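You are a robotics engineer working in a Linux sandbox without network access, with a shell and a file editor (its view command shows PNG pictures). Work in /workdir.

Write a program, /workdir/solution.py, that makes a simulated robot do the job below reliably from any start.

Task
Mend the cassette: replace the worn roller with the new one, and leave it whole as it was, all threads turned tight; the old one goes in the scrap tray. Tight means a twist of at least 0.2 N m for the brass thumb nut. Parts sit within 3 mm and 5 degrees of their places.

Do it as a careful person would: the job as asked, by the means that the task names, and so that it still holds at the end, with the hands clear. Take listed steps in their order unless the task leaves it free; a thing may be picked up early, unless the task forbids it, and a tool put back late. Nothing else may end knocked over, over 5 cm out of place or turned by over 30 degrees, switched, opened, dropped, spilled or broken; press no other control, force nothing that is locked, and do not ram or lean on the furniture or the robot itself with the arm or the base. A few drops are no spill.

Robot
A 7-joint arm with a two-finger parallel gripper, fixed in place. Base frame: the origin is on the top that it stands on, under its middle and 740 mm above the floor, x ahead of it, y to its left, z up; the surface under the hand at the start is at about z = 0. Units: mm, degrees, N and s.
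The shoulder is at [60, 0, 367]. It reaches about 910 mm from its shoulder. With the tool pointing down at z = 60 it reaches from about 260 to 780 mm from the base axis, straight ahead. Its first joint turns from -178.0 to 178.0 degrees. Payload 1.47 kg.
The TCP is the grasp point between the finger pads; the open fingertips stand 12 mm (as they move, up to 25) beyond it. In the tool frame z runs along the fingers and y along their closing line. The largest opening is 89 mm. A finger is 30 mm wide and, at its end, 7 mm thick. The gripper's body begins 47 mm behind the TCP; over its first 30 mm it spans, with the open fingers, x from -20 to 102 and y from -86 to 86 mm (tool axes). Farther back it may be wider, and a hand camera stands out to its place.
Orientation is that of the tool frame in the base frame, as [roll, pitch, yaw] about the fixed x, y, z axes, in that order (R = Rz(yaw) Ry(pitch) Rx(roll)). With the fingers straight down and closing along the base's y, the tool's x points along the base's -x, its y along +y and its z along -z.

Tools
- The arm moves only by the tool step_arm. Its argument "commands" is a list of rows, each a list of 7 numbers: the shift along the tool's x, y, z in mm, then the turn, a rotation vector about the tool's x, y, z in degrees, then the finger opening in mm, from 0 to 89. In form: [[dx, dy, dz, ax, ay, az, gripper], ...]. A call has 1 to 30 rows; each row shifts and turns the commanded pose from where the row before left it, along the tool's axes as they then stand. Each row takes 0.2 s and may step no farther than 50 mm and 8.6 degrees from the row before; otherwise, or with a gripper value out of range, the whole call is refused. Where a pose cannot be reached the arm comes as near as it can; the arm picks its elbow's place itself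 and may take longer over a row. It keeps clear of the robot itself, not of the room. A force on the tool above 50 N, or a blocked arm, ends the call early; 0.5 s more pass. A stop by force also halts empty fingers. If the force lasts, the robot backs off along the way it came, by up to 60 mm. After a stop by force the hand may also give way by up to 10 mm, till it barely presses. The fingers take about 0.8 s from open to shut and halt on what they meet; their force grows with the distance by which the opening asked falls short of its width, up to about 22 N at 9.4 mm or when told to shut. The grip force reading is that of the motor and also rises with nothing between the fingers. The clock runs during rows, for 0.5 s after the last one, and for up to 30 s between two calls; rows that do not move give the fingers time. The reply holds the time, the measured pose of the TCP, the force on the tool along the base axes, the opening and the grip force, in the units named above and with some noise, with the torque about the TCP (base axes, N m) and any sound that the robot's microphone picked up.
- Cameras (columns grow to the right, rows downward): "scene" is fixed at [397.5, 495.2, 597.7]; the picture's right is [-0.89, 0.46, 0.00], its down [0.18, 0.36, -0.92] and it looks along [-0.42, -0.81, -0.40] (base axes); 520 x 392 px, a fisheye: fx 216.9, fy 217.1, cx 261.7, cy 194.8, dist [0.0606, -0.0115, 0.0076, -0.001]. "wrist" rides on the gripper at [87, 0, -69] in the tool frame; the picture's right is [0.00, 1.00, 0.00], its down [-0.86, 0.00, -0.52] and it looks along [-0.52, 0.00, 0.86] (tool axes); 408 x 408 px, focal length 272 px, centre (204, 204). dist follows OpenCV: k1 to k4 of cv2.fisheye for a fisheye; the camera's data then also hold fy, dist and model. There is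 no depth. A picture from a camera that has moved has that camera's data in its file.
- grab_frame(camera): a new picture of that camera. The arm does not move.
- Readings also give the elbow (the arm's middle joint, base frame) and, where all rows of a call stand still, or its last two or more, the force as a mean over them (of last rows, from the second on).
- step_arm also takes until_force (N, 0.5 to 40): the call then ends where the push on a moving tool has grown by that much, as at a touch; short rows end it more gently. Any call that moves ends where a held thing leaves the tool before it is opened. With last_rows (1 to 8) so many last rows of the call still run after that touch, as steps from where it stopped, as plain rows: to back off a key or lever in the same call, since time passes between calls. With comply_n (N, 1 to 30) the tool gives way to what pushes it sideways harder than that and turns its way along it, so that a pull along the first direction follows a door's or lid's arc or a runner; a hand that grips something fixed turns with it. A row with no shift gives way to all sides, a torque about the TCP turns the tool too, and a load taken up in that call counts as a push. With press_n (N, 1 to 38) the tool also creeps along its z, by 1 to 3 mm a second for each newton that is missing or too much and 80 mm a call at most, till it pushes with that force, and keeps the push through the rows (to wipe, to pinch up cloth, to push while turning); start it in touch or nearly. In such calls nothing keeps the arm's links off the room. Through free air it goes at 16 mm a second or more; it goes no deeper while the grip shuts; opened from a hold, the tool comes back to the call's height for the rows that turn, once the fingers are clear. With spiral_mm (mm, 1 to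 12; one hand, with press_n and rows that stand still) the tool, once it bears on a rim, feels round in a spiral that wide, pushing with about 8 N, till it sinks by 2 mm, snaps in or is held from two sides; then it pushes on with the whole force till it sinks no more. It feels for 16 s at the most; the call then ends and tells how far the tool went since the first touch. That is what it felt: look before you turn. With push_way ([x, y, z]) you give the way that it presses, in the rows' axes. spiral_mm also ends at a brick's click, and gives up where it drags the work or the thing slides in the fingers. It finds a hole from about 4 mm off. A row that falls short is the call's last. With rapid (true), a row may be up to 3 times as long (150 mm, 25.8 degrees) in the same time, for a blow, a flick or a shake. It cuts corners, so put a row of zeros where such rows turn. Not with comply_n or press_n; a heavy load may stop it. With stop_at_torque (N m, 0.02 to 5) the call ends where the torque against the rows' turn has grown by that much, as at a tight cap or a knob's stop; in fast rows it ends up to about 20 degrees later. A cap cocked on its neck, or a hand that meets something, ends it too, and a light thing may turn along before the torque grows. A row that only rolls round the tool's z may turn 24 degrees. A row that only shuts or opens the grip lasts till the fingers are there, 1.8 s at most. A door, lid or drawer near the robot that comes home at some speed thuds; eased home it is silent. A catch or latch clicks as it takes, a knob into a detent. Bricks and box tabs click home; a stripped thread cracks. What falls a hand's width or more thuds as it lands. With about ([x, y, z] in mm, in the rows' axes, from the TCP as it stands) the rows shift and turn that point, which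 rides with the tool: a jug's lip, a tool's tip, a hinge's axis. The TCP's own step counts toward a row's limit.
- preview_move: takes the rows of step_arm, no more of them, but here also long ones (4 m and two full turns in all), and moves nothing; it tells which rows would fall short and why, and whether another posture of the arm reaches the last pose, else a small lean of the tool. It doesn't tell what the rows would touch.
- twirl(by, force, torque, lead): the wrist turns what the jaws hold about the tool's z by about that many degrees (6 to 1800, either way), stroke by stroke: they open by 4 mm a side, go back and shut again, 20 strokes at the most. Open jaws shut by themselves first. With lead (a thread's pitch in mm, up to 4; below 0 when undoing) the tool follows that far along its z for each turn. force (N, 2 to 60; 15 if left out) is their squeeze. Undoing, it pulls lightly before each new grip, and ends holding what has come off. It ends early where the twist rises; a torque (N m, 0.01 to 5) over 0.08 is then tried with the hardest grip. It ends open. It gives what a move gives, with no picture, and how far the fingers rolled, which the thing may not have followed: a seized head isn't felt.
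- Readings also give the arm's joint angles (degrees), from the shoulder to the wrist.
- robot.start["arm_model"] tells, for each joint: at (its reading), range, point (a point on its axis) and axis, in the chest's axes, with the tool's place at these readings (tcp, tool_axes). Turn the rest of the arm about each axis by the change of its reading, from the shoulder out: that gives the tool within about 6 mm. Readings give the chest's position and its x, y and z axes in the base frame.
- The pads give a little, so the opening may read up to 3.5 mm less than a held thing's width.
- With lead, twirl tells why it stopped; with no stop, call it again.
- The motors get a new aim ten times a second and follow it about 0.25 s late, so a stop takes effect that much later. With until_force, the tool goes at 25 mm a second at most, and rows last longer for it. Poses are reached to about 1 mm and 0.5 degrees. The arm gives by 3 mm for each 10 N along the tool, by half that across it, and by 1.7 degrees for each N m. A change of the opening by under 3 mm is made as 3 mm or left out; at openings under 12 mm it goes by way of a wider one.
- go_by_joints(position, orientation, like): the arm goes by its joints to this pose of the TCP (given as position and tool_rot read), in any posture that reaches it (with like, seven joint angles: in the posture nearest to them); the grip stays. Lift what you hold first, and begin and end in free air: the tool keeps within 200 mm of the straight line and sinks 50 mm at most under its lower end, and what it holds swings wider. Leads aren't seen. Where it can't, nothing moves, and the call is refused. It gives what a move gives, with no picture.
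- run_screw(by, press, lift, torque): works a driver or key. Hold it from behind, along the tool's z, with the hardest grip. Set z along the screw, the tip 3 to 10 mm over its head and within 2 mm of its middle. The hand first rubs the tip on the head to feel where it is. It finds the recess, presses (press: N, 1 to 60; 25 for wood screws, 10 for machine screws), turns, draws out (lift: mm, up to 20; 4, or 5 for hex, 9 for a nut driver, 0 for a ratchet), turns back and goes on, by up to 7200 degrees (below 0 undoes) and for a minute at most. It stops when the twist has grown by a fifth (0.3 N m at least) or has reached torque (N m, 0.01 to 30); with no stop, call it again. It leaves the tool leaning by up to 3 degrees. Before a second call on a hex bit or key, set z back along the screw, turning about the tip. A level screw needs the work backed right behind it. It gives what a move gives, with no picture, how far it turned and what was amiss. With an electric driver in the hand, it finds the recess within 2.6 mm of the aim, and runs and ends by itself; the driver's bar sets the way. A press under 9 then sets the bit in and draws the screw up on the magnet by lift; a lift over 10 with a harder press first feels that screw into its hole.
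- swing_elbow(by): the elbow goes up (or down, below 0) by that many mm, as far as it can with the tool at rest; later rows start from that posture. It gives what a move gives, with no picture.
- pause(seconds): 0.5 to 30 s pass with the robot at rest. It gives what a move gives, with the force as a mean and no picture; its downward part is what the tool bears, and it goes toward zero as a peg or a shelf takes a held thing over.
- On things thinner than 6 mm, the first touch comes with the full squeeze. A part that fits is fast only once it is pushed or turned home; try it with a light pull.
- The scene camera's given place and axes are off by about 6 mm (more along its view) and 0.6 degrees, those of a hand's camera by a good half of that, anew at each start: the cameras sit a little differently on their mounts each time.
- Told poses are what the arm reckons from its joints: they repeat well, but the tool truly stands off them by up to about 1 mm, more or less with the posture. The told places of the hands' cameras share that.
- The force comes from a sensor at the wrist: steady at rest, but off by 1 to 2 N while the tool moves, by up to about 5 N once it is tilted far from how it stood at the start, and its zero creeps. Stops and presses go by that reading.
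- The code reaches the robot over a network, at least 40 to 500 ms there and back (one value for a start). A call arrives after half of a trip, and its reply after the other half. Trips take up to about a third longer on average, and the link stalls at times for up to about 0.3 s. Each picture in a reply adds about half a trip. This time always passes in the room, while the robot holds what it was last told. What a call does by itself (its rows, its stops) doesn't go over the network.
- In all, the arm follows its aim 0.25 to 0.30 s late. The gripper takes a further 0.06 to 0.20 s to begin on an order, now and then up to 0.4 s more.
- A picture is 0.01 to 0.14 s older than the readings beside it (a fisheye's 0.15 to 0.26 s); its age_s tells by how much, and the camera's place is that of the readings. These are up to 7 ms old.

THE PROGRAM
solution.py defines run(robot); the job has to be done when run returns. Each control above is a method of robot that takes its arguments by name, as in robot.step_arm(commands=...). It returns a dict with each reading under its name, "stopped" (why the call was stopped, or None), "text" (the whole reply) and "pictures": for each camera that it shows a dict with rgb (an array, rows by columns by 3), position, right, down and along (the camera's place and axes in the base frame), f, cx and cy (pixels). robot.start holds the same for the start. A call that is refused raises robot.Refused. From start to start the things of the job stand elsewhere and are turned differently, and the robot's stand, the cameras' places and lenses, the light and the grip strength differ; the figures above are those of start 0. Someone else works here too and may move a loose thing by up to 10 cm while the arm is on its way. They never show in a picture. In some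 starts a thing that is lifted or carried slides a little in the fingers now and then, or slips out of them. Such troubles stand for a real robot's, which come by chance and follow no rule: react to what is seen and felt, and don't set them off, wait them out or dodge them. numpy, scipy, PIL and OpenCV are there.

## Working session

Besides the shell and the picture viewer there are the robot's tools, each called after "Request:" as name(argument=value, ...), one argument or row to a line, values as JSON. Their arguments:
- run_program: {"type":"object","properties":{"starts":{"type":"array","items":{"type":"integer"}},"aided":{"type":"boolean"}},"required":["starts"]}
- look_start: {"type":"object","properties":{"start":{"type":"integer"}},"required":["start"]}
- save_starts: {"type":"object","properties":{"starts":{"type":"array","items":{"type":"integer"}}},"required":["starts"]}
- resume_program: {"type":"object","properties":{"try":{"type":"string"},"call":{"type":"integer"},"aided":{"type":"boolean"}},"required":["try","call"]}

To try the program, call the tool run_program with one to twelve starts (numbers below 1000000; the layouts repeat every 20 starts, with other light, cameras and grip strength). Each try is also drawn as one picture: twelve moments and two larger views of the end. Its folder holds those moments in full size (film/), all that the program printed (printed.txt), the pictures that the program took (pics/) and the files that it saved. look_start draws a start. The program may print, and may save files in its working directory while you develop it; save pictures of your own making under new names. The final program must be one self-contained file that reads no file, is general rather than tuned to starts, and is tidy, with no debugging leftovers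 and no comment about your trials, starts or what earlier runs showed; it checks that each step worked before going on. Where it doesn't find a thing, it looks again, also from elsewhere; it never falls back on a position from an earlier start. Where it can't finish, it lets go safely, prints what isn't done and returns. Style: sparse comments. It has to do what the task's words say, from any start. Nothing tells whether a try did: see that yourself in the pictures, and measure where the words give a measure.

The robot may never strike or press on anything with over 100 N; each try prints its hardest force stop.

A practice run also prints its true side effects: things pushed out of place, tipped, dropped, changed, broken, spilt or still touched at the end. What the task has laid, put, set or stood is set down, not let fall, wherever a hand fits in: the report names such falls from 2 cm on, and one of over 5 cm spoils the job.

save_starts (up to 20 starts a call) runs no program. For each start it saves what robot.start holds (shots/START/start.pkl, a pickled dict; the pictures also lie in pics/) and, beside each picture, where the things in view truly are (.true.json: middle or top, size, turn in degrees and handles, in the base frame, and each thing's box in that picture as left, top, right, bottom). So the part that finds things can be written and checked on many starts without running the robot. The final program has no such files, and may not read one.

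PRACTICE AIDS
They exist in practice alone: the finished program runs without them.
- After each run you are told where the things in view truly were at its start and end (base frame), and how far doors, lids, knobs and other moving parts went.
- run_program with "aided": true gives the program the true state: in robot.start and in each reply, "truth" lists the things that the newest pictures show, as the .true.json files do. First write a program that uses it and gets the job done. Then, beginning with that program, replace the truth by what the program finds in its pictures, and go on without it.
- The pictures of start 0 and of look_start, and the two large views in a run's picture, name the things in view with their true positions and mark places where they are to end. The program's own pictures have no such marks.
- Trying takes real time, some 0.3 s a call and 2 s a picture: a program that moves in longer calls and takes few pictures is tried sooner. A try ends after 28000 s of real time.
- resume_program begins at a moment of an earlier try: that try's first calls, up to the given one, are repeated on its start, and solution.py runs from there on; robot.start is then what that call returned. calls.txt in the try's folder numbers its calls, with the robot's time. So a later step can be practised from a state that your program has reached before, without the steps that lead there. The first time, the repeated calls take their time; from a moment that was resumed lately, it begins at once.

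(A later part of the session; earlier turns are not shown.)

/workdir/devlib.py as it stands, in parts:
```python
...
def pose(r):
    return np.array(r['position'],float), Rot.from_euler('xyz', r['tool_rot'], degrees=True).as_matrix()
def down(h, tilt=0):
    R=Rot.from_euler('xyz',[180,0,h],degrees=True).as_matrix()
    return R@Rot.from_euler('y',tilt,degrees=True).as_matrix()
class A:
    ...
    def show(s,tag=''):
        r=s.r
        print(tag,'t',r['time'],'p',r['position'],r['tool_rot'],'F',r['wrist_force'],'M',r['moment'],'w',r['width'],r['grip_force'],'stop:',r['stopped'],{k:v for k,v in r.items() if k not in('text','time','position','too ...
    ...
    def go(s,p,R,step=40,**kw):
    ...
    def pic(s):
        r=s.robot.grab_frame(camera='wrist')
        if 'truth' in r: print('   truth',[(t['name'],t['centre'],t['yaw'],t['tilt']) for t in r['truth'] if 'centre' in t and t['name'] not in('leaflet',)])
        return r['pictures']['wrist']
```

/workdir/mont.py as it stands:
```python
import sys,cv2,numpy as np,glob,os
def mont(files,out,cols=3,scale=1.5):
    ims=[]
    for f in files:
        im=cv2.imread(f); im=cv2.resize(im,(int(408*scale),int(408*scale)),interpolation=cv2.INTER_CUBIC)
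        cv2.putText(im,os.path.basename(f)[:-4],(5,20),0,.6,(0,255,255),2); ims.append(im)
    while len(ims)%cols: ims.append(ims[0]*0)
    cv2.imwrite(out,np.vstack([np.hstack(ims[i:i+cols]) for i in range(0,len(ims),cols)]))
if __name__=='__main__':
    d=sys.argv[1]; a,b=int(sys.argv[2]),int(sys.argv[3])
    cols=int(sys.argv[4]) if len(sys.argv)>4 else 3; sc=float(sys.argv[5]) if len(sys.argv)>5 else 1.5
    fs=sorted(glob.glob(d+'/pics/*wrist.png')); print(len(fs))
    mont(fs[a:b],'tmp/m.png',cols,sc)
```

View /workdir/tmp/m.png

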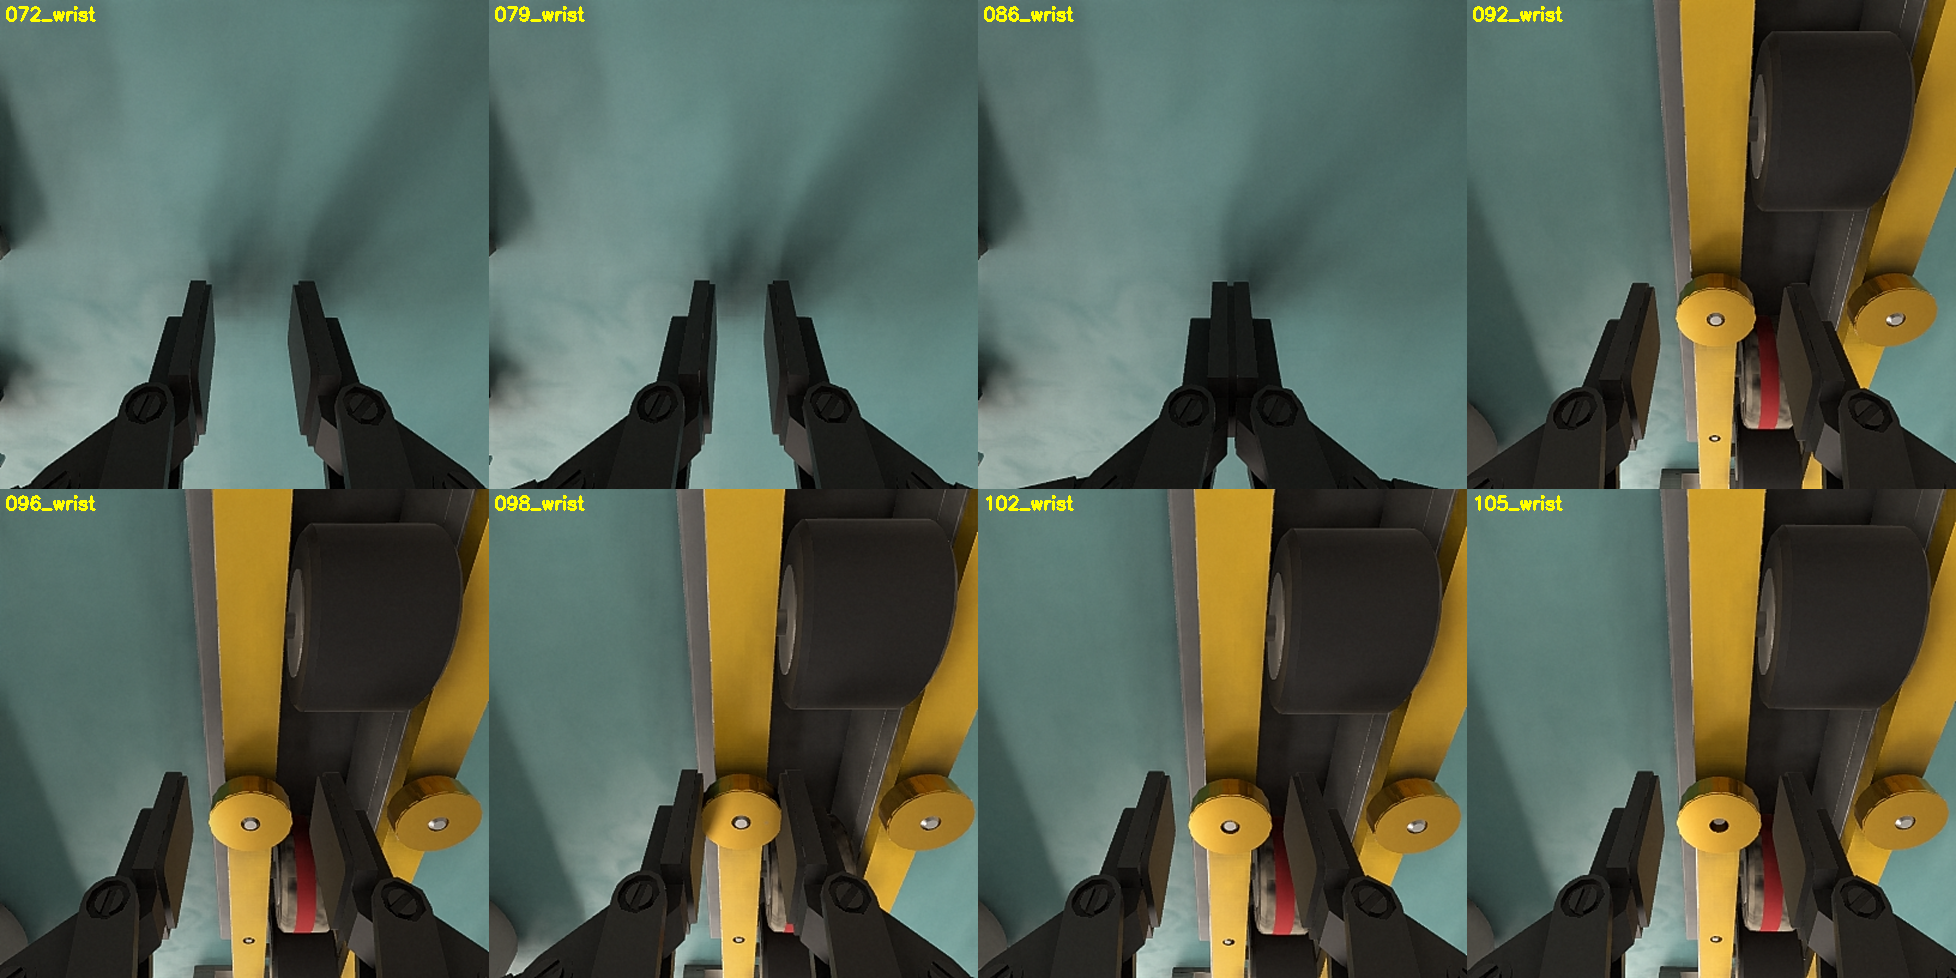

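```bash
cd /workdir; cat > solution.py <<'EOF'
import sys; sys.path.insert(0,'/workdir')
from devlib import *
def run(robot):
    a=A(robot); a.g=41.6
    t=time.time()
    for i in range(4):
        a.r=robot.twirl(by=-1080,force=15,torque=0.6,lead=-1); a.show('twirl'); a.pic(); print(time.time()-t)
        if a.r['width']<30: break
    print(a.r['text'])
    a.g=0
    p,R=pose(a.r)
    a.go(p+[0,0,10],R); a.pic()
    a.go([298,190,130],down(90)); a.pic()
    a.go([298,190,130],down(180)); a.pic()
EOF
```

```text
(no output)
```

Request:
resume_program(
  try="003_start12",
  call=87,
  aided=true,
)

```text
start 12: the program ran to its end; ended at 329 s after 10 calls; force stops 0; side effects: cassette nut0 is still touched; picture: runs/004_start12/film.png
truly, at the start (base frame, mm): roller middle [330.0, 330.0, 44.0], turned -90.0 degrees; roller middle [330.0, 250.0, 44.0], turned -90.0 degrees; roller middle [280.0, -207.0, 27.0], turned 51.0 degrees; roller middle [330.0, 50.0, 44.0], turned -90.0 degrees; keeper bar middle [298.0, 190.0, 54.0], turned -90.0 degrees; keeper bar middle [362.0, 190.0, 54.0], turned -90.0 degrees; brass thumb nut middle [298.0, 190.0, 64.0], turned -90.0 degrees; brass thumb nut middle [362.0, 190.0, 64.0], turned -90.0 degrees; worn roller middle [330.0, 130.0, 44.0], turned -90.0 degrees; scrap tray top [310.0, 490.0, 4.0], turned -90.0 degrees; scrap tray middle [310.0, 490.0, 20.0], turned -90.0 degrees; leaflet middle [581.0, 186.0, 133.0], turned -79.0 degrees
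truly, at the end (base frame, mm): roller middle [330.0, 330.0, 44.0], turned -90.0 degrees; roller middle [330.0, 250.0, 44.0], turned -90.0 degrees; roller middle [280.0, -207.0, 27.0], turned 51.0 degrees; roller middle [330.0, 50.0, 44.0], turned -90.0 degrees; keeper bar middle [298.0, 190.0, 54.0], turned -90.0 degrees; keeper bar middle [362.0, 190.0, 54.0], turned -90.0 degrees; brass thumb nut middle [299.0, 190.0, 112.0], turned 142.0 degrees; brass thumb nut middle [362.0, 190.0, 64.0], turned -90.0 degrees; worn roller middle [330.0, 130.0, 44.0], turned -90.0 degrees; scrap tray top [310.0, 490.0, 4.0], turned -90.0 degrees; leaflet middle [581.0, 186.0, 133.0], turned -79.0 degrees; roller stand middle [290.0, -100.0, 20.0], turned -90.0 degrees; scrap tray middle [310.0, 490.0, 20.0], turned -90.0 degrees
]
68.15785622596741
time: 318.7
position: [297.5, 189.1, 93.5]
tool_rot: [179.5, -0.5, -119.4]
wrist_force: [-0.1, 0.2, -0.5]
moment: [-0.03, -0.01, 0.01]
width: 27.2
grip_force: 20.8
joint angles: [-37.4, 14.8, 65.9, 159.5, -42.4, 19.9, -172.0]
elbow: [164.9, -20.1, 645.3]
chest position: [0.1, -0.1, 367.0]
chest axes: [[1.0, 0.0, 0.0], [0.0, 1.0, 0.0], [0.0, 0.0, 1.0]]
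fingers rolled: -540.0
strokes: 6
stopped: it has come off its thread and is still held
go [297.5 189.1 103.5] t 320.1 p [297.4, 189.1, 103.6] [179.5, -0.4, -119.4] F [-0.1, 0.0, -0.6] M [-0.02, -0.02, 0.01] w 27.2 20.9 stop: None {}
   truth [('roller', [330.0, 330.0, 44.0], -90.0, 0), ('roller', [330.0, 250.0, 44.0], -90.0, 0), ('roller', [280.0, -207.0, 27.0], 51.0, 79), ('roller', [330.0, 50.0, 44.0], -90.0, 0), ('keeper bar', [298.0, 190.0, 54.0], -90.0, 0), ('keeper bar', [362.0, 190.0, 54.0], -90.0, 0), ('brass thumb nut', [298.0, 190.0, 85.0], -157.0, 1), ('brass thumb nut', [362.0, 190.0, 64.0], -90.0, 0), ('worn roller', [330.0, 130.0, 44.0], -90.0, 0), ('roller stand', [290.0, -100.0, 20.0], -90.0, 0), ('scrap tray', [310.0, 490.0, 20.0], -90.0, 0)]
go [298. 190. 130.] t 325.0 p [297.8, 190.1, 130.2] [-180.0, 0.0, 90.3] F [-0.2, 0.3, -0.4] M [-0.06, -0.03, 0.0] w 27.2 20.6 stop: None {}
   truth [('roller', [330.0, 330.0, 44.0], -90.0, 0), ('roller', [330.0, 250.0, 44.0], -90.0, 0), ('roller', [280.0, -207.0, 27.0], 51.0, 79), ('roller', [330.0, 50.0, 44.0], -90.0, 0), ('keeper bar', [298.0, 190.0, 54.0], -90.0, 0), ('keeper bar', [362.0, 190.0, 54.0], -90.0, 0), ('brass thumb nut', [298.0, 190.0, 112.0], 53.0, 1), ('brass thumb nut', [362.0, 190.0, 64.0], -90.0, 0), ('worn roller', [330.0, 130.0, 44.0], -90.0, 0), ('roller stand', [290.0, -100.0, 20.0], -90.0, 0), ('scrap tray', [310.0, 490.0, 20.0], -90.0, 0)]
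go [298. 190. 130.] t 328.7 p [297.8, 189.6, 130.6] [179.9, -0.1, 179.9] F [-0.3, 0.2, -0.5] M [-0.03, -0.03, 0.01] w 27.2 20.9 stop: None {}
   truth [('roller', [330.0, 330.0, 44.0], -90.0, 0), ('roller', [330.0, 250.0, 44.0], -90.0, 0), ('roller', [280.0, -207.0, 27.0], 51.0, 79), ('roller', [330.0, 50.0, 44.0], -90.0, 0), ('keeper bar', [298.0, 190.0, 54.0], -90.0, 0), ('keeper bar', [362.0, 190.0, 54.0], -90.0, 0), ('brass thumb nut', [299.0, 190.0, 112.0], 142.0, 1), ('brass thumb nut', [362.0, 190.0, 64.0], -90.0, 0), ('worn roller', [330.0, 130.0, 44.0], -90.0, 0), ('roller stand', [290.0, -100.0, 20.0], -90.0, 0), ('scrap tray', [310.0, 490.0, 20.0], -90.0, 0)]
```

```bash
cd /workdir; d=$(ls -d runs/* | tail -1); echo $d; sed -E "s/\('roller[^)]*\),? ?//g; s/\('scrap[^)]*\),? ?//g" $d/printed.txt | cut -c1-420;  python3 mont.py $d 0 13 4 1.2
```

```text
runs/004_start12
twirl t 263.6 p [297.7, 190.0, 87.4] [179.4, -0.4, -119.0] F [-0.2, 0.4, 0.0] M [-0.06, -0.01, 0.0] w 42.0 0.1 stop: None {'mean force': [-0.13, 0.38, 0.01], 'fingers rolled': -870.0, 'strokes': 6}
   truth [('keeper bar', [298.0, 190.0, 54.0], -90.0, 0), ('keeper bar', [362.0, 190.0, 54.0], -90.0, 0), ('brass thumb nut', [298.0, 190.0, 69.0], 46.0, 0), ('brass thumb nut', [362.0, 190.0, 64.0], -90.0, 0), ('worn roller', [330.0, 130.0, 44.0], -90.0, 0), ]
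36.31339120864868
twirl t 318.7 p [297.5, 189.1, 93.5] [179.5, -0.5, -119.4] F [-0.1, 0.2, -0.5] M [-0.03, -0.01, 0.01] w 27.2 20.8 stop: it has come off its thread and is still held {'fingers rolled': -540.0, 'strokes': 6}
   truth [('keeper bar', [298.0, 190.0, 54.0], -90.0, 0), ('keeper bar', [362.0, 190.0, 54.0], -90.0, 0), ('brass thumb nut', [298.0, 190.0, 75.0], -157.0, 1), ('brass thumb nut', [362.0, 190.0, 64.0], -90.0, 0), ('worn roller', [330.0, 130.0, 44.0], -90.0, 0), ]
68.15785622596741
time: 318.7
position: [297.5, 189.1, 93.5]
tool_rot: [179.5, -0.5, -119.4]
wrist_force: [-0.1, 0.2, -0.5]
moment: [-0.03, -0.01, 0.01]
width: 27.2
grip_force: 20.8
joint angles: [-37.4, 14.8, 65.9, 159.5, -42.4, 19.9, -172.0]
elbow: [164.9, -20.1, 645.3]
chest position: [0.1, -0.1, 367.0]
chest axes: [[1.0, 0.0, 0.0], [0.0, 1.0, 0.0], [0.0, 0.0, 1.0]]
fingers rolled: -540.0
strokes: 6
stopped: it has come off its thread and is still held
go [297.5 189.1 103.5] t 320.1 p [297.4, 189.1, 103.6] [179.5, -0.4, -119.4] F [-0.1, 0.0, -0.6] M [-0.02, -0.02, 0.01] w 27.2 20.9 stop: None {}
   truth [('keeper bar', [298.0, 190.0, 54.0], -90.0, 0), ('keeper bar', [362.0, 190.0, 54.0], -90.0, 0), ('brass thumb nut', [298.0, 190.0, 85.0], -157.0, 1), ('brass thumb nut', [362.0, 190.0, 64.0], -90.0, 0), ('worn roller', [330.0, 130.0, 44.0], -90.0, 0), ]
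go [298. 190. 130.] t 325.0 p [297.8, 190.1, 130.2] [-180.0, 0.0, 90.3] F [-0.2, 0.3, -0.4] M [-0.06, -0.03, 0.0] w 27.2 20.6 stop: None {}
   truth [('keeper bar', [298.0, 190.0, 54.0], -90.0, 0), ('keeper bar', [362.0, 190.0, 54.0], -90.0, 0), ('brass thumb nut', [298.0, 190.0, 112.0], 53.0, 1), ('brass thumb nut', [362.0, 190.0, 64.0], -90.0, 0), ('worn roller', [330.0, 130.0, 44.0], -90.0, 0), ]
go [298. 190. 130.] t 328.7 p [297.8, 189.6, 130.6] [179.9, -0.1, 179.9] F [-0.3, 0.2, -0.5] M [-0.03, -0.03, 0.01] w 27.2 20.9 stop: None {}
   truth [('keeper bar', [298.0, 190.0, 54.0], -90.0, 0), ('keeper bar', [362.0, 190.0, 54.0], -90.0, 0), ('brass thumb nut', [299.0, 190.0, 112.0], 142.0, 1), ('brass thumb nut', [362.0, 190.0, 64.0], -90.0, 0), ('worn roller', [330.0, 130.0, 44.0], -90.0, 0), ]
6
```

View /workdir/tmp/m.png

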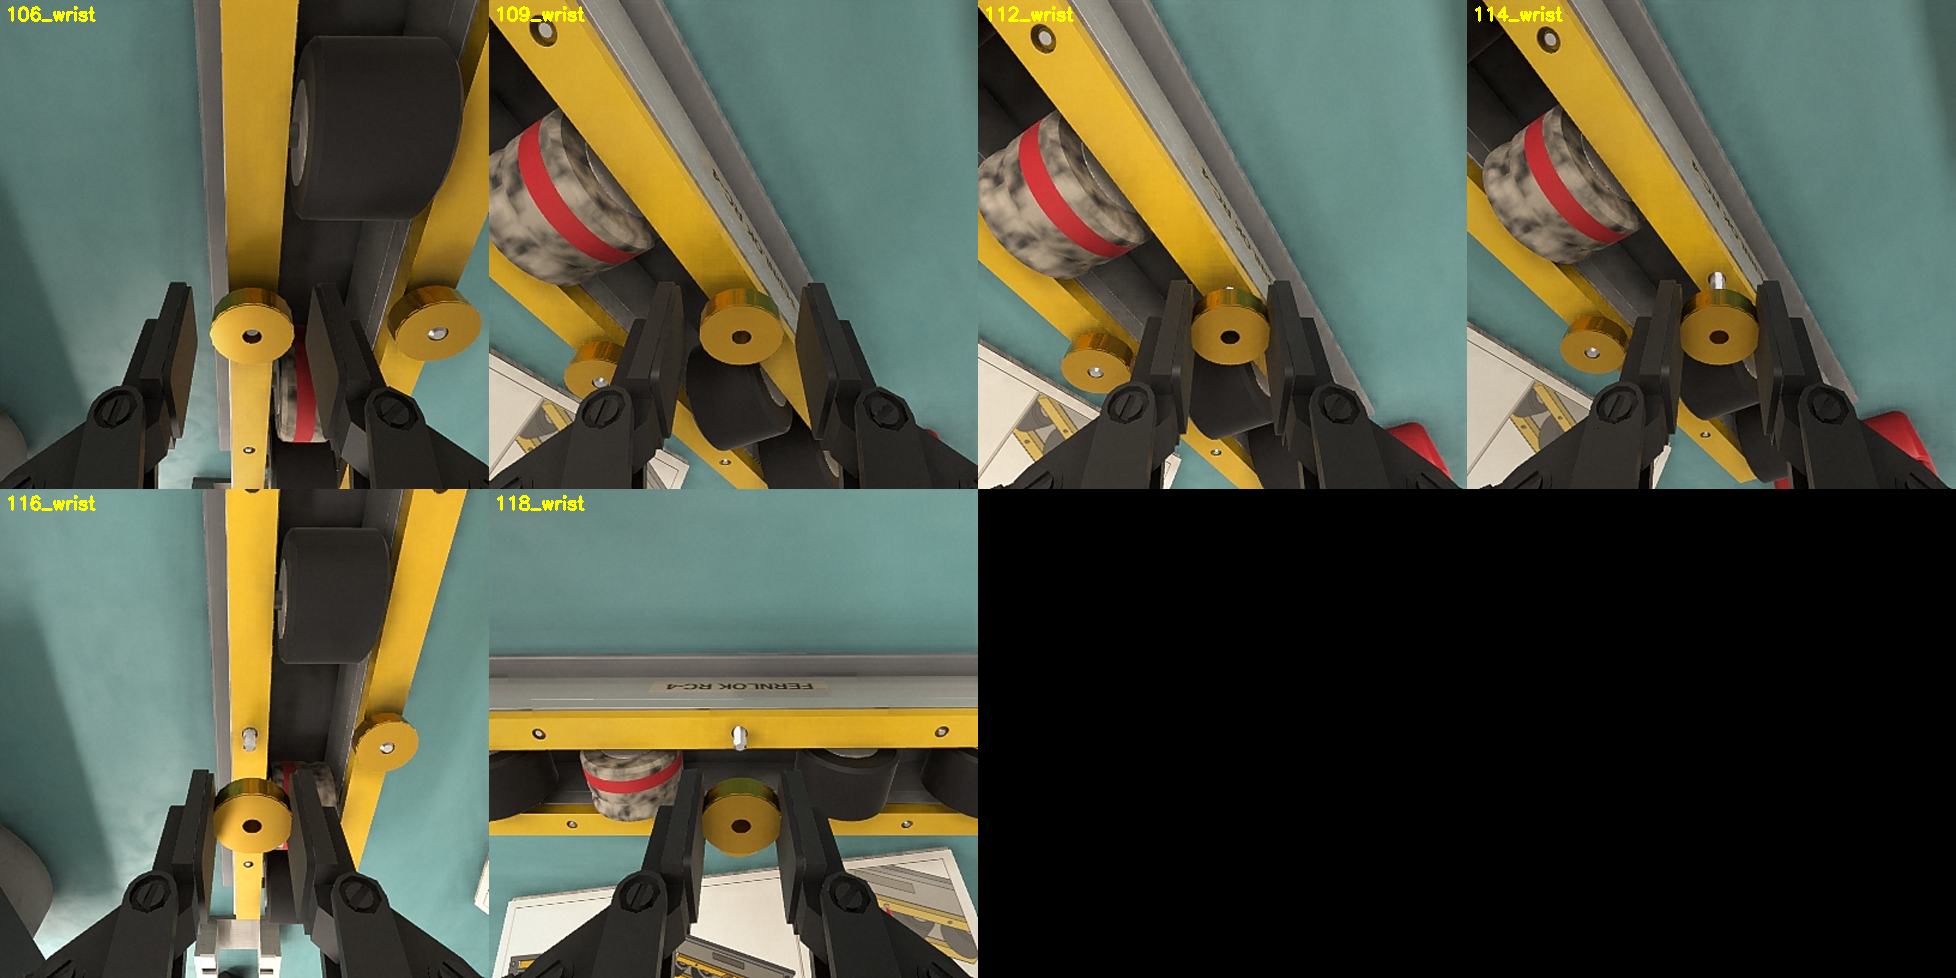

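```bash
cd /workdir; cat > devlib.py <<'EOF'
import numpy as np, os, sys, time
from scipy.spatial.transform import Rotation as Rot
np.set_printoptions(precision=2,suppress=True,linewidth=200)
def pose(r):
    return np.array(r['position'],float), Rot.from_euler('xyz', r['tool_rot'], degrees=True).as_matrix()
def down(h, tilt=0):
    R=Rot.from_euler('xyz',[180,0,h],degrees=True).as_matrix()
    return R@Rot.from_euler('y',tilt,degrees=True).as_matrix()
def rv2m(v): return Rot.from_rotvec(v,degrees=True).as_matrix()
class A:
    def __init__(s,robot,g=89):
        s.robot=robot; s.r=robot.start; s.g=g; s.p,s.R=pose(s.r)
    def show(s,tag=''):
        r=s.r
        ex={k:v for k,v in r.items() if k not in('text','time','position','tool_rot','wrist_force','moment','width','grip_force','stopped','pictures','truth','joint angles','elbow','chest position','chest axes',"joints allow a turn about the tool's z of",'mean force')}
        print(tag,'t',r['time'],r['position'],r['tool_rot'],'F',r.get('mean force',r['wrist_force']),'M',r['moment'],'w',r['width'],r['grip_force'],'j7',r['joint angles'][6],(r['stopped'] or '')[:70],ex or '')
    def rows(s,rows,tag='rows',**kw):
        s.r=s.robot.step_arm(commands=[[float(x) for x in r] for r in rows],**kw)
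        for r in rows:
            s.p=s.p+s.R@np.array(r[:3],float); s.R=s.R@rv2m(r[3:6])
        if s.r['stopped'] or 'press_n' in kw or 'comply_n' in kw: s.p,s.R=pose(s.r)
        if tag: s.show(tag)
    def sync(s): s.p,s.R=pose(s.r)
    def grip(s,g):
        s.g=g; s.rows([[0]*6+[g]],'grip')
    def roll(s,deg,step=24,**kw):
        n=int(np.ceil(abs(deg)/step)); s.rows([[0,0,0,0,0,deg/n,s.g]]*n,'roll %g'%deg,**kw)
    def go(s,p,R=None,step=40,**kw):
        p=np.array(p,float)
        p0,R0=s.p,s.R
        if R is None: R=R0
        rv=Rot.from_matrix(R0.T@R).as_rotvec(degrees=True)
        n=int(max(1,np.ceil(np.linalg.norm(p-p0)/step),np.ceil(np.linalg.norm(rv)/8)))
        rows=[];Rc=R0
        for i in range(n):
            rows.append([*(Rc.T@(p-p0)/n),*(rv/n),s.g]);Rc=Rc@rv2m(rv/n)
        for i in range(0,n,30):
            s.rows(rows[i:i+30],None,**kw)
            if s.r['stopped']: break
        s.show('go %s'%p)
    def pause(s):
        s.r=s.robot.pause(seconds=.5); s.show('pause')
    def pic(s,names=('keeper','brass')):
        r=s.robot.grab_frame(camera='wrist')
        if 'truth' in r and names: print('   truth',[(t['name'][:6],t['centre'],t['yaw'],t['tilt']) for t in r['truth'] if 'centre' in t and t['name'].startswith(names)])
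        return r['pictures']['wrist']
EOF
cat > solution.py <<'EOF'
import sys; sys.path.insert(0,'/workdir')
from devlib import *
def run(robot):
    a=A(robot,38)
    a.go([298,190,130],down(170))
    for (x,y),spot in (((298,190),(400,-60)),((362,190),(400,-120))):
        a.g=38
        a.go([x,y,130],down(150))
        a.go([x,y,85.5])
        a.grip(0); a.pause()
        if x==298:
            for i in range(8): a.roll(-1)
            a.grip(38); a.roll(8);
        else: a.grip(38)
        a.roll(240); 
        for k in range(12):
            a.grip(0)
            a.roll(-288)
            z=a.p[2]
            a.go(a.p+[0,0,2.5],step=2.5)
            a.pause()
            a.pic(('brass',))
            if a.r['mean force'][2]>-2: break
            a.go(a.p+[0,0,-1.7])
            a.grip(38)
            a.roll(288)
        a.go([x,y,130]); 
        a.roll(144)
        a.go([*spot,130],down(0))
        a.go([*spot,35]); a.go([*spot,15],step=1.5,until_force=3); a.grip(38); a.go([*spot,130]); a.pic(('brass',))
        a.go([x,y,130],down(100))
EOF
```

```text
(no output)
```

Request:
run_program(
  starts=[12],
  aided=true,
)

```text
start 12: the program ran to its end; ended at 259 s after 162 calls; force stops 0; side effects: none; picture: runs/005_start12/film.png
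truly, at the start (base frame, mm): roller middle [330.0, 330.0, 44.0], turned -90.0 degrees; roller middle [330.0, 250.0, 44.0], turned -90.0 degrees; roller middle [280.0, -207.0, 27.0], turned 51.0 degrees; roller middle [330.0, 50.0, 44.0], turned -90.0 degrees; keeper bar middle [298.0, 190.0, 54.0], turned -90.0 degrees; keeper bar middle [362.0, 190.0, 54.0], turned -90.0 degrees; brass thumb nut middle [298.0, 190.0, 64.0], turned -90.0 degrees; brass thumb nut middle [362.0, 190.0, 64.0], turned -90.0 degrees; worn roller middle [330.0, 130.0, 44.0], turned -90.0 degrees; scrap tray top [310.0, 490.0, 4.0], turned -90.0 degrees; scrap tray middle [310.0, 490.0, 20.0], turned -90.0 degrees; leaflet middle [581.0, 186.0, 133.0], turned -79.0 degrees
truly, at the end (base frame, mm): roller middle [330.0, 330.0, 44.0], turned -90.0 degrees; roller middle [330.0, 250.0, 44.0], turned -90.0 degrees; roller middle [330.0, 50.0, 44.0], turned -90.0 degrees; keeper bar middle [298.0, 190.0, 54.0], turned -90.0 degrees; keeper bar middle [362.0, 190.0, 54.0], turned -90.0 degrees; brass thumb nut middle [400.0, -59.0, 6.0], turned -140.0 degrees; brass thumb nut middle [399.0, -121.0, 6.0], turned -164.0 degrees; worn roller middle [330.0, 130.0, 44.0], turned -90.0 degrees; scrap tray top [310.0, 490.0, 4.0], turned -90.0 degrees; leaflet middle [581.0, 186.0, 133.0], turned -79.0 degrees; roller stand middle [290.0, -100.0, 20.0], turned -90.0 degrees; scrap tray middle [310.0, 490.0, 20.0], turned -90.0 degrees
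.02] w 27.6 21.1 j7 -152.7  
   truth [('brass ', [400.0, -59.0, 6.0], -140.0, 0), ('brass ', [362.0, 190.0, 70.0], 112.0, 0)]
go [362.  190.   91.1] t 230.7 [360.5, 189.4, 91.3] [179.6, -0.1, -162.0] F [-4.5, 3.1, 0.0] M [0.11, 0.13, -0.02] w 27.6 21.1 j7 -152.7  
grip t 232.3 [360.5, 189.5, 91.3] [179.6, -0.1, -161.7] F [-0.21, 0.08, -0.09] M [0.0, 0.0, 0.0] w 37.7 0.1 j7 -153.0  
roll 288 t 235.5 [362.4, 188.0, 92.1] [-180.0, 0.5, -90.7] F [0.0, -0.2, 0.1] M [0.02, 0.01, 0.0] w 37.7 0.0 j7 111.6  
grip t 236.9 [361.4, 188.5, 92.0] [179.9, 0.5, -90.3] F [-1.3, -0.06, 0.49] M [-0.03, 0.02, 0.03] w 27.2 21.1 j7 111.4  
roll -288 t 240.1 [361.3, 189.6, 92.3] [179.5, -0.2, -161.9] F [-2.7, 1.2, 1.0] M [0.01, 0.05, 0.0] w 26.7 21.0 j7 -152.2  
go [362.  190.   93.6] t 241.1 [361.6, 189.3, 93.8] [179.5, -0.3, -162.0] F [-2.0, 1.7, -0.8] M [0.02, 0.06, 0.0] w 26.7 21.2 j7 -152.6  
pause t 242.3 [361.6, 189.3, 93.9] [179.5, -0.3, -162.0] F [-2.14, 1.64, -0.7] M [0.02, 0.07, 0.0] w 26.7 20.8 j7 -152.6  
   truth [('brass ', [400.0, -59.0, 6.0], -140.0, 0), ('brass ', [362.0, 190.0, 72.0], 34.0, 1)]
go [362. 190. 130.] t 243.6 [363.3, 188.0, 130.9] [179.5, -0.2, -162.4] F [0.3, 0.1, -0.6] M [-0.02, 0.05, -0.01] w 26.7 21.4 j7 -162.8  
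roll 144 t 245.6 [363.3, 188.3, 130.9] [-179.9, -0.2, 54.0] F [-0.2, 0.1, -0.4] M [-0.01, -0.02, 0.0] w 26.7 20.4 j7 -20.0  
go [ 400. -120.  130.] t 248.8 [399.9, -120.9, 128.9] [-179.6, 0.1, -0.3] F [-0.2, 0.1, -0.6] M [-0.02, -0.02, 0.0] w 26.7 20.9 j7 -20.0  
go [ 400. -120.   35.] t 250.2 [399.2, -120.5, 33.7] [-179.6, 0.1, -0.3] F [-0.4, 0.1, -0.5] M [-0.02, -0.05, 0.01] w 26.7 21.1 j7 -19.5  
go [ 400. -120.   15.] t 252.1 [399.5, -120.6, 28.4] [-179.6, 0.1, -0.3] F [-0.3, -0.2, 0.3] M [0.01, -0.01, 0.0] w 26.7 21.5 j7 -19.5 stopped in row 6: the force on the tool changed by as much as was aske {'stopped in row 6': "the force on the tool changed by as much as was asked; the commanded pose now lies on the row's line, as far along as the tool got"}
grip t 254.1 [399.8, -121.6, 28.5] [-179.6, 0.1, -0.3] F [-0.11, -0.07, 0.13] M [0.0, -0.02, 0.0] w 37.9 0.0 j7 -19.6  
go [ 400. -120.  130.] t 255.5 [399.4, -120.0, 129.8] [-179.6, 0.0, -0.3] F [-0.1, 0.1, -0.2] M [-0.03, 0.0, 0.0] w 37.9 0.1 j7 -19.9  
   truth [('brass ', [400.0, -59.0, 6.0], -140.0, 0), ('brass ', [399.0, -121.0, 6.0], -164.0, 0)]
go [362. 190. 130.] t 259.3 [361.1, 189.8, 129.4] [-180.0, 0.4, 100.0] F [-0.2, 0.2, 0.2] M [-0.03, -0.02, 0.0] w 37.9 0.0 j7 -64.2
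```

```bash
cd /workdir; d=$(ls -d runs/* | tail -1); echo $d; cat $d/printed.txt | cut -c1-190 | head -88; tail -14 $d/printed.txt | cut -c1-190
```

```text
runs/005_start12
go [298. 190. 130.] t 1.9 [297.8, 189.5, 129.8] [179.9, 0.0, 170.2] F [-0.2, 0.0, 0.2] M [0.0, -0.03, 0.0] w 37.7 0.0 j7 -132.3  
go [298. 190. 130.] t 3.3 [297.9, 189.7, 129.8] [179.9, 0.1, 149.8] F [0.0, 0.2, 0.1] M [-0.02, -0.01, 0.0] w 37.7 0.0 j7 -111.8  
go [298.  190.   85.5] t 4.5 [297.7, 190.4, 85.1] [-180.0, 0.0, 149.9] F [0.0, -0.1, 0.3] M [0.02, 0.01, 0.0] w 37.7 0.1 j7 -109.6  
grip t 5.9 [297.4, 190.2, 85.2] [179.9, 0.1, 149.9] F [-0.33, -0.45, 0.36] M [-0.13, 0.05, -0.01] w 27.6 21.3 j7 -109.6  
pause t 7.1 [297.4, 190.2, 85.2] [-180.0, 0.1, 149.9] F [-0.94, -1.18, 0.4] M [-0.14, 0.09, 0.01] w 27.6 20.8 j7 -109.6  
roll -1 t 8.1 [297.4, 190.2, 85.2] [-180.0, 0.0, 150.9] F [-2.6, -1.2, 0.9] M [0.06, 0.05, -0.02] w 27.6 20.7 j7 -110.7  
roll -1 t 9.1 [297.4, 190.2, 85.2] [-180.0, -0.1, 152.0] F [-2.7, -0.7, 0.8] M [0.05, 0.03, -0.03] w 27.6 21.1 j7 -111.9  
roll -1 t 10.1 [297.5, 190.2, 85.2] [-180.0, -0.2, 153.0] F [-3.1, -0.8, 0.7] M [0.04, -0.02, -0.02] w 27.6 20.9 j7 -113.2  
roll -1 t 11.1 [297.5, 190.1, 85.2] [-179.9, -0.2, 154.1] F [-2.9, -1.0, 0.9] M [0.02, 0.01, -0.03] w 27.6 20.4 j7 -114.4  
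roll -1 t 12.1 [297.5, 190.1, 85.2] [-179.9, -0.3, 154.9] F [-2.7, -1.4, 1.1] M [0.03, -0.01, -0.03] w 27.6 20.9 j7 -115.3  
roll -1 t 13.1 [297.5, 190.1, 85.2] [180.0, -0.1, 156.1] F [-2.5, -1.3, 1.0] M [0.03, -0.01, -0.03] w 27.6 21.5 j7 -116.0  
roll -1 t 14.1 [297.5, 190.1, 85.2] [180.0, -0.2, 156.9] F [-2.9, -1.3, 1.0] M [0.02, -0.02, -0.02] w 27.6 20.5 j7 -116.9  
roll -1 t 15.1 [297.5, 190.1, 85.2] [-179.9, -0.3, 157.9] F [-3.0, -1.0, 1.0] M [-0.02, -0.04, -0.01] w 27.6 20.6 j7 -118.1  
grip t 16.5 [297.9, 190.6, 85.5] [179.7, 0.1, 158.0] F [-0.75, -0.23, 0.22] M [-0.02, 0.0, 0.0] w 37.7 0.0 j7 -117.4  
roll 8 t 17.5 [298.0, 190.5, 85.4] [179.7, 0.1, 150.2] F [0.0, 0.3, 0.0] M [-0.04, -0.01, 0.0] w 37.7 0.1 j7 -109.9  
roll 240 t 20.3 [297.9, 190.4, 85.3] [-179.8, 0.2, -90.3] F [-0.1, 0.1, 0.2] M [-0.01, 0.0, 0.0] w 37.7 0.0 j7 114.4  
grip t 21.7 [297.4, 190.5, 85.2] [-179.9, 0.1, -90.0] F [-0.85, 0.11, 0.58] M [0.01, 0.09, 0.02] w 27.2 20.9 j7 114.2  
roll -288 t 24.9 [298.0, 189.9, 86.2] [180.0, 0.1, -161.6] F [-1.5, -0.6, 3.3] M [0.0, 0.05, -0.03] w 27.2 21.0 j7 -155.6  
go [298. 190.  88.] t 25.9 [298.0, 189.9, 86.2] [-180.0, 0.1, -161.9] F [1.2, 1.2, -6.8] M [0.0, -0.04, 0.01] w 27.2 20.8 j7 -155.2  
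pause t 27.1 [298.0, 189.9, 86.2] [-180.0, 0.1, -162.0] F [0.89, 1.16, -7.0] M [-0.01, -0.01, 0.0] w 27.2 20.4 j7 -155.2  
   truth [('brass ', [298.0, 190.0, 65.0], -153.0, 0), ('brass ', [362.0, 190.0, 64.0], -90.0, 0)]
go [298.  190.   86.3] t 28.4 [298.0, 189.9, 86.2] [-180.0, 0.1, -162.0] F [-0.3, -0.4, 0.0] M [0.0, 0.03, -0.01] w 27.2 20.7 j7 -155.3  
grip t 29.6 [298.0, 189.9, 86.2] [-180.0, 0.1, -162.0] F [-0.22, -0.03, -0.02] M [-0.01, -0.02, 0.0] w 38.4 0.1 j7 -155.3  
roll 288 t 32.8 [297.9, 190.1, 86.2] [-179.9, 0.2, -90.0] F [0.1, 0.2, 0.1] M [-0.02, 0.01, 0.0] w 38.4 0.0 j7 115.5  
grip t 34.3 [297.6, 190.2, 86.1] [-180.0, 0.2, -90.0] F [-1.28, 0.17, 0.51] M [-0.04, 0.03, 0.03] w 27.6 20.9 j7 115.4  
roll -288 t 37.4 [298.0, 190.3, 86.9] [-180.0, 0.0, -161.9] F [-0.6, 0.2, 0.4] M [-0.02, 0.06, 0.02] w 27.6 20.7 j7 -155.5  
go [298.  190.   88.8] t 38.4 [297.9, 190.3, 86.9] [-180.0, 0.0, -162.1] F [1.5, 1.5, -6.6] M [0.0, 0.0, 0.02] w 27.6 21.3 j7 -155.2  
pause t 39.7 [297.9, 190.3, 86.9] [-180.0, 0.1, -162.0] F [1.21, 1.37, -7.19] M [-0.01, -0.03, 0.02] w 27.6 21.0 j7 -155.1  
   truth [('brass ', [298.0, 190.0, 66.0], 134.0, 0), ('brass ', [362.0, 190.0, 64.0], -90.0, 0)]
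go [298.  190.   87.1] t 41.0 [297.9, 190.3, 86.9] [180.0, 0.0, -162.1] F [-0.9, -0.4, 0.0] M [-0.05, 0.0, 0.02] w 27.6 21.3 j7 -155.1  
grip t 42.4 [298.0, 190.3, 86.9] [180.0, 0.0, -162.1] F [-0.16, -0.03, -0.04] M [0.01, 0.0, 0.0] w 37.7 0.1 j7 -155.0  
roll 288 t 45.6 [297.9, 190.2, 87.0] [-179.9, 0.2, -90.2] F [0.0, 0.1, 0.1] M [0.0, 0.01, 0.0] w 37.7 0.0 j7 117.1  
grip t 47.0 [297.6, 190.2, 86.7] [-179.9, 0.2, -90.0] F [-0.73, 0.17, 0.46] M [-0.05, 0.05, 0.03] w 26.7 21.0 j7 116.9  
roll -288 t 50.2 [297.8, 190.2, 87.6] [180.0, -0.1, -161.7] F [-1.8, -1.3, 3.5] M [0.0, 0.04, -0.02] w 26.7 21.2 j7 -155.9  
go [298.  190.   89.6] t 51.2 [297.8, 190.2, 87.7] [180.0, -0.1, -161.9] F [1.3, 1.0, -7.0] M [0.03, -0.03, 0.03] w 26.7 20.4 j7 -155.7  
pause t 52.4 [297.8, 190.2, 87.7] [180.0, -0.1, -162.0] F [0.96, 0.8, -7.13] M [0.05, -0.01, 0.03] w 26.7 20.7 j7 -155.8  
   truth [('brass ', [298.0, 190.0, 66.0], 62.0, 0), ('brass ', [362.0, 190.0, 64.0], -90.0, 0)]
go [298.  190.   87.9] t 53.8 [297.8, 190.2, 87.7] [180.0, -0.1, -162.0] F [-1.0, -0.8, -0.2] M [0.02, 0.02, 0.02] w 26.7 20.3 j7 -155.7  
grip t 54.9 [298.3, 190.6, 87.9] [180.0, -0.1, -162.0] F [-0.11, -0.27, -0.09] M [0.02, 0.02, 0.01] w 37.9 0.1 j7 -155.8  
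roll 288 t 58.1 [298.3, 190.3, 87.6] [-179.9, 0.1, -90.4] F [-0.1, 0.0, 0.0] M [0.0, -0.02, -0.01] w 37.9 0.0 j7 118.9  
grip t 59.3 [297.6, 190.4, 87.4] [180.0, 0.0, -90.2] F [-1.57, 0.23, 0.31] M [-0.01, 0.04, 0.0] w 27.6 21.0 j7 118.8  
roll -288 t 62.5 [297.7, 190.3, 88.3] [-179.9, -0.1, -162.1] F [-0.7, 0.0, 0.3] M [0.0, -0.01, 0.01] w 27.6 21.6 j7 -155.2  
go [298.  190.   90.4] t 63.5 [297.7, 190.3, 88.3] [-179.9, -0.1, -162.2] F [1.3, 1.3, -6.8] M [0.0, -0.04, 0.03] w 27.6 20.7 j7 -155.0  
pause t 64.8 [297.7, 190.3, 88.3] [-179.9, -0.1, -162.2] F [0.99, 1.04, -7.04] M [0.02, -0.04, 0.03] w 27.6 20.8 j7 -155.1  
   truth [('brass ', [298.0, 190.0, 67.0], -10.0, 0), ('brass ', [362.0, 190.0, 64.0], -90.0, 0)]
go [298.  190.   88.7] t 66.9 [297.7, 190.3, 88.3] [-179.9, -0.1, -162.2] F [0.0, 0.2, 0.1] M [0.0, -0.02, 0.02] w 27.6 21.3 j7 -155.1  
grip t 69.1 [297.9, 190.3, 88.4] [-179.9, -0.1, -162.2] F [0.06, 0.09, -0.66] M [-0.02, 0.04, 0.0] w 37.7 0.0 j7 -155.1  
roll 288 t 72.3 [298.3, 190.3, 88.6] [-179.8, 0.0, -90.0] F [-0.1, 0.1, -0.1] M [-0.02, -0.01, 0.0] w 37.7 0.0 j7 121.8  
grip t 73.7 [297.4, 189.5, 88.3] [-179.8, 0.0, -90.0] F [-0.03, 0.02, 0.01] M [0.0, 0.05, 0.02] w 27.2 20.8 j7 121.8  
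roll -288 t 76.9 [297.5, 190.0, 89.1] [-180.0, 0.0, -161.9] F [0.1, -0.1, 0.3] M [-0.03, 0.01, -0.03] w 26.7 21.0 j7 -154.6  
go [298.  190.   91.2] t 77.9 [297.5, 189.9, 89.1] [-180.0, 0.0, -161.9] F [2.0, 1.6, -7.0] M [-0.02, -0.04, 0.03] w 26.7 21.1 j7 -154.6  
pause t 79.1 [297.5, 189.9, 89.1] [-180.0, 0.0, -161.9] F [1.48, 1.5, -7.26] M [-0.02, -0.01, 0.03] w 26.7 20.6 j7 -154.6  
   truth [('brass ', [298.0, 190.0, 68.0], -85.0, 0), ('brass ', [362.0, 190.0, 64.0], -90.0, 0)]
go [298.  190.   89.5] t 80.5 [297.5, 190.0, 89.1] [-180.0, -0.1, -161.9] F [-0.7, -0.1, 0.2] M [-0.06, 0.03, 0.03] w 26.7 21.6 j7 -154.5  
grip t 81.8 [297.9, 190.2, 89.2] [-180.0, -0.1, -161.9] F [-0.15, 0.16, 0.05] M [-0.03, 0.01, 0.0] w 37.9 0.1 j7 -154.5  
roll 288 t 85.0 [298.0, 190.2, 89.4] [-179.8, 0.2, -90.0] F [0.0, 0.1, -0.1] M [-0.02, 0.0, 0.0] w 37.9 0.1 j7 121.0  
grip t 86.4 [297.5, 190.0, 89.3] [-179.9, 0.1, -89.9] F [-1.27, 0.24, 0.19] M [-0.02, 0.05, 0.0] w 27.6 21.0 j7 120.8  
roll -288 t 89.7 [297.6, 190.1, 90.2] [-179.9, 0.1, -161.6] F [-1.1, -1.0, 3.9] M [-0.05, 0.03, -0.02] w 27.6 21.1 j7 -153.9  
go [298. 190.  92.] t 90.6 [297.5, 190.1, 90.2] [-179.9, 0.1, -161.7] F [2.0, 1.4, -7.0] M [-0.01, -0.03, 0.03] w 27.6 20.8 j7 -153.9  
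pause t 91.9 [297.5, 190.1, 90.2] [-179.9, 0.1, -161.9] F [1.51, 1.35, -7.5] M [-0.01, -0.02, 0.02] w 27.6 20.8 j7 -153.8  
   truth [('brass ', [298.0, 190.0, 69.0], -157.0, 0), ('brass ', [362.0, 190.0, 64.0], -90.0, 0)]
go [298.  190.   90.3] t 93.2 [297.5, 190.1, 90.2] [-179.9, 0.1, -161.9] F [-1.0, -0.7, 0.4] M [0.02, 0.05, -0.01] w 27.6 20.6 j7 -153.9  
grip t 94.4 [297.6, 190.1, 90.2] [180.0, 0.1, -162.0] F [-0.15, -0.04, 0.24] M [-0.05, 0.02, 0.01] w 37.7 0.1 j7 -154.1  
roll 288 t 97.7 [298.1, 190.1, 90.1] [-179.8, 0.2, -90.2] F [-0.1, 0.0, -0.1] M [0.0, 0.0, 0.0] w 37.7 0.0 j7 122.6  
grip t 99.1 [297.5, 190.2, 90.1] [-179.9, 0.2, -90.0] F [-1.41, 0.29, 0.11] M [0.0, 0.03, 0.01] w 27.2 20.8 j7 122.4  
roll -288 t 102.3 [297.7, 190.1, 90.8] [179.9, 0.0, -161.9] F [-0.6, -1.3, 3.2] M [-0.05, 0.05, -0.03] w 27.2 20.7 j7 -156.6  
go [298.  190.   92.8] t 103.3 [297.7, 190.0, 90.8] [179.9, 0.0, -161.8] F [2.0, 1.2, -6.6] M [0.0, 0.02, 0.02] w 27.2 20.8 j7 -156.7  
pause t 104.5 [297.7, 190.0, 90.8] [179.9, 0.0, -161.9] F [1.35, 1.04, -6.96] M [-0.02, 0.0, 0.03] w 27.2 20.3 j7 -156.6  
   truth [('brass ', [298.0, 190.0, 70.0], 129.0, 0), ('brass ', [362.0, 190.0, 64.0], -90.0, 0)]
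go [298.  190.   91.1] t 105.8 [297.7, 190.1, 90.8] [179.9, 0.0, -161.9] F [-0.7, -0.5, 0.1] M [-0.03, 0.03, 0.03] w 27.2 20.5 j7 -156.5  
grip t 107.2 [298.1, 190.3, 90.9] [179.9, 0.0, -161.9] F [-0.03, 0.01, -0.02] M [-0.02, 0.02, 0.0] w 38.4 0.1 j7 -156.5  
roll 288 t 110.5 [298.5, 189.8, 90.5] [-180.0, 0.1, -90.1] F [0.0, 0.1, 0.0] M [-0.01, 0.02, 0.0] w 38.4 0.1 j7 123.5  
grip t 111.8 [297.7, 189.8, 91.4] [179.9, 0.0, -90.0] F [-1.36, 0.29, 0.49] M [-0.03, 0.08, -0.01] w 27.2 21.3 j7 123.6  
roll -288 t 115.0 [297.7, 190.2, 91.8] [180.0, -0.1, -161.9] F [-1.5, -0.7, 3.3] M [-0.03, 0.01, 0.0] w 27.2 20.6 j7 -156.3  
go [298.  190.   93.6] t 116.0 [297.6, 190.2, 93.6] [-180.0, 0.0, -162.1] F [-0.1, 0.1, -0.3] M [-0.02, -0.01, 0.0] w 27.2 21.2 j7 -156.4  
pause t 117.3 [297.6, 190.2, 93.6] [-180.0, 0.0, -162.2] F [-0.18, 0.12, -0.33] M [-0.02, -0.01, 0.0] w 27.2 21.2 j7 -156.3  
   truth [('brass ', [298.0, 190.0, 72.0], 57.0, 0), ('brass ', [362.0, 190.0, 64.0], -90.0, 0)]
go [298. 190. 130.] t 118.6 [298.0, 189.9, 129.4] [-180.0, 0.0, -162.1] F [0.0, 0.2, -0.5] M [-0.02, 0.0, 0.0] w 27.2 20.4 j7 -161.8  
roll 144 t 120.6 [298.0, 190.0, 129.4] [-180.0, 0.1, 54.1] F [-0.1, 0.1, -0.3] M [-0.02, 0.0, 0.0] w 27.2 21.0 j7 -20.3  
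go [400. -60. 130.] t 123.6 [400.5, -58.9, 129.9] [179.8, 0.0, 0.3] F [-0.1, 0.3, -0.4] M [-0.06, 0.0, 0.0] w 27.2 20.9 j7 -9.5  
go [400. -60.  35.] t 125.0 [400.7, -58.7, 34.7] [179.8, -0.1, 0.3] F [-0.1, 0.4, -0.3] M [-0.07, -0.02, 0.0] w 27.2 20.9 j7 -6.1  
go [400. -60.  15.] t 127.2 [400.4, -58.5, 27.9] [179.8, -0.1, 0.3] F [-0.2, 0.3, 0.5] M [-0.04, -0.01, 0.01] w 27.2 20.9 j7 -6.0 stopped in row 7: the force on the tool changed by as much a
grip t 129.2 [400.8, -59.8, 27.5] [179.8, -0.1, 0.3] F [-0.13, 0.3, 0.16] M [-0.05, -0.01, 0.0] w 38.4 0.1 j7 -6.2  
go [400. -60. 130.] t 130.6 [399.6, -60.8, 130.1] [-180.0, -0.1, 0.3] F [0.2, 0.1, 0.1] M [-0.01, 0.02, 0.0] w 38.4 0.0 j7 -10.3  
   truth [('brass ', [400.0, -59.0, 6.0], -140.0, 0), ('brass ', [362.0, 190.0, 64.0], -90.0, 0)]
go [298. 190. 130.] t 134.5 [298.4, 188.7, 130.4] [-179.8, -0.3, 99.8] F [-0.1, 0.1, -0.1] M [-0.02, 0.0, 0.01] w 38.4 0.1 j7 -66.3  
go [362. 190. 130.] t 136.7 [362.7, 188.2, 130.6] [179.8, -0.3, 149.6] F [-0.1, 0.0, 0.1] M [-0.01, -0.02, 0.0] w 38.4 0.0 j7 -116.9  
go [362.  190.   85.5] t 137.9 [363.2, 189.1, 86.6] [179.8, -0.2, 149.5] F [0.0, 0.1, 0.2] M [-0.03, 0.0, 0.01] w 38.4 0.1 j7 -110.4  
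grip t 236.9 [361.4, 188.5, 92.0] [179.9, 0.5, -90.3] F [-1.3, -0.06, 0.49] M [-0.03, 0.02, 0.03] w 27.2 21.1 j7 111.4  
roll -288 t 240.1 [361.3, 189.6, 92.3] [179.5, -0.2, -161.9] F [-2.7, 1.2, 1.0] M [0.01, 0.05, 0.0] w 26.7 21.0 j7 -152.2  
go [362.  190.   93.6] t 241.1 [361.6, 189.3, 93.8] [179.5, -0.3, -162.0] F [-2.0, 1.7, -0.8] M [0.02, 0.06, 0.0] w 26.7 21.2 j7 -152.6  
pause t 242.3 [361.6, 189.3, 93.9] [179.5, -0.3, -162.0] F [-2.14, 1.64, -0.7] M [0.02, 0.07, 0.0] w 26.7 20.8 j7 -152.6  
   truth [('brass ', [400.0, -59.0, 6.0], -140.0, 0), ('brass ', [362.0, 190.0, 72.0], 34.0, 1)]
go [362. 190. 130.] t 243.6 [363.3, 188.0, 130.9] [179.5, -0.2, -162.4] F [0.3, 0.1, -0.6] M [-0.02, 0.05, -0.01] w 26.7 21.4 j7 -162.8  
roll 144 t 245.6 [363.3, 188.3, 130.9] [-179.9, -0.2, 54.0] F [-0.2, 0.1, -0.4] M [-0.01, -0.02, 0.0] w 26.7 20.4 j7 -20.0  
go [ 400. -120.  130.] t 248.8 [399.9, -120.9, 128.9] [-179.6, 0.1, -0.3] F [-0.2, 0.1, -0.6] M [-0.02, -0.02, 0.0] w 26.7 20.9 j7 -20.0  
go [ 400. -120.   35.] t 250.2 [399.2, -120.5, 33.7] [-179.6, 0.1, -0.3] F [-0.4, 0.1, -0.5] M [-0.02, -0.05, 0.01] w 26.7 21.1 j7 -19.5  
go [ 400. -120.   15.] t 252.1 [399.5, -120.6, 28.4] [-179.6, 0.1, -0.3] F [-0.3, -0.2, 0.3] M [0.01, -0.01, 0.0] w 26.7 21.5 j7 -19.5 stopped in row 6: the force on the tool changed by as m
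grip t 254.1 [399.8, -121.6, 28.5] [-179.6, 0.1, -0.3] F [-0.11, -0.07, 0.13] M [0.0, -0.02, 0.0] w 37.9 0.0 j7 -19.6  
go [ 400. -120.  130.] t 255.5 [399.4, -120.0, 129.8] [-179.6, 0.0, -0.3] F [-0.1, 0.1, -0.2] M [-0.03, 0.0, 0.0] w 37.9 0.1 j7 -19.9  
   truth [('brass ', [400.0, -59.0, 6.0], -140.0, 0), ('brass ', [399.0, -121.0, 6.0], -164.0, 0)]
go [362. 190. 130.] t 259.3 [361.1, 189.8, 129.4] [-180.0, 0.4, 100.0] F [-0.2, 0.2, 0.2] M [-0.03, -0.02, 0.0] w 37.9 0.0 j7 -64.2  
```

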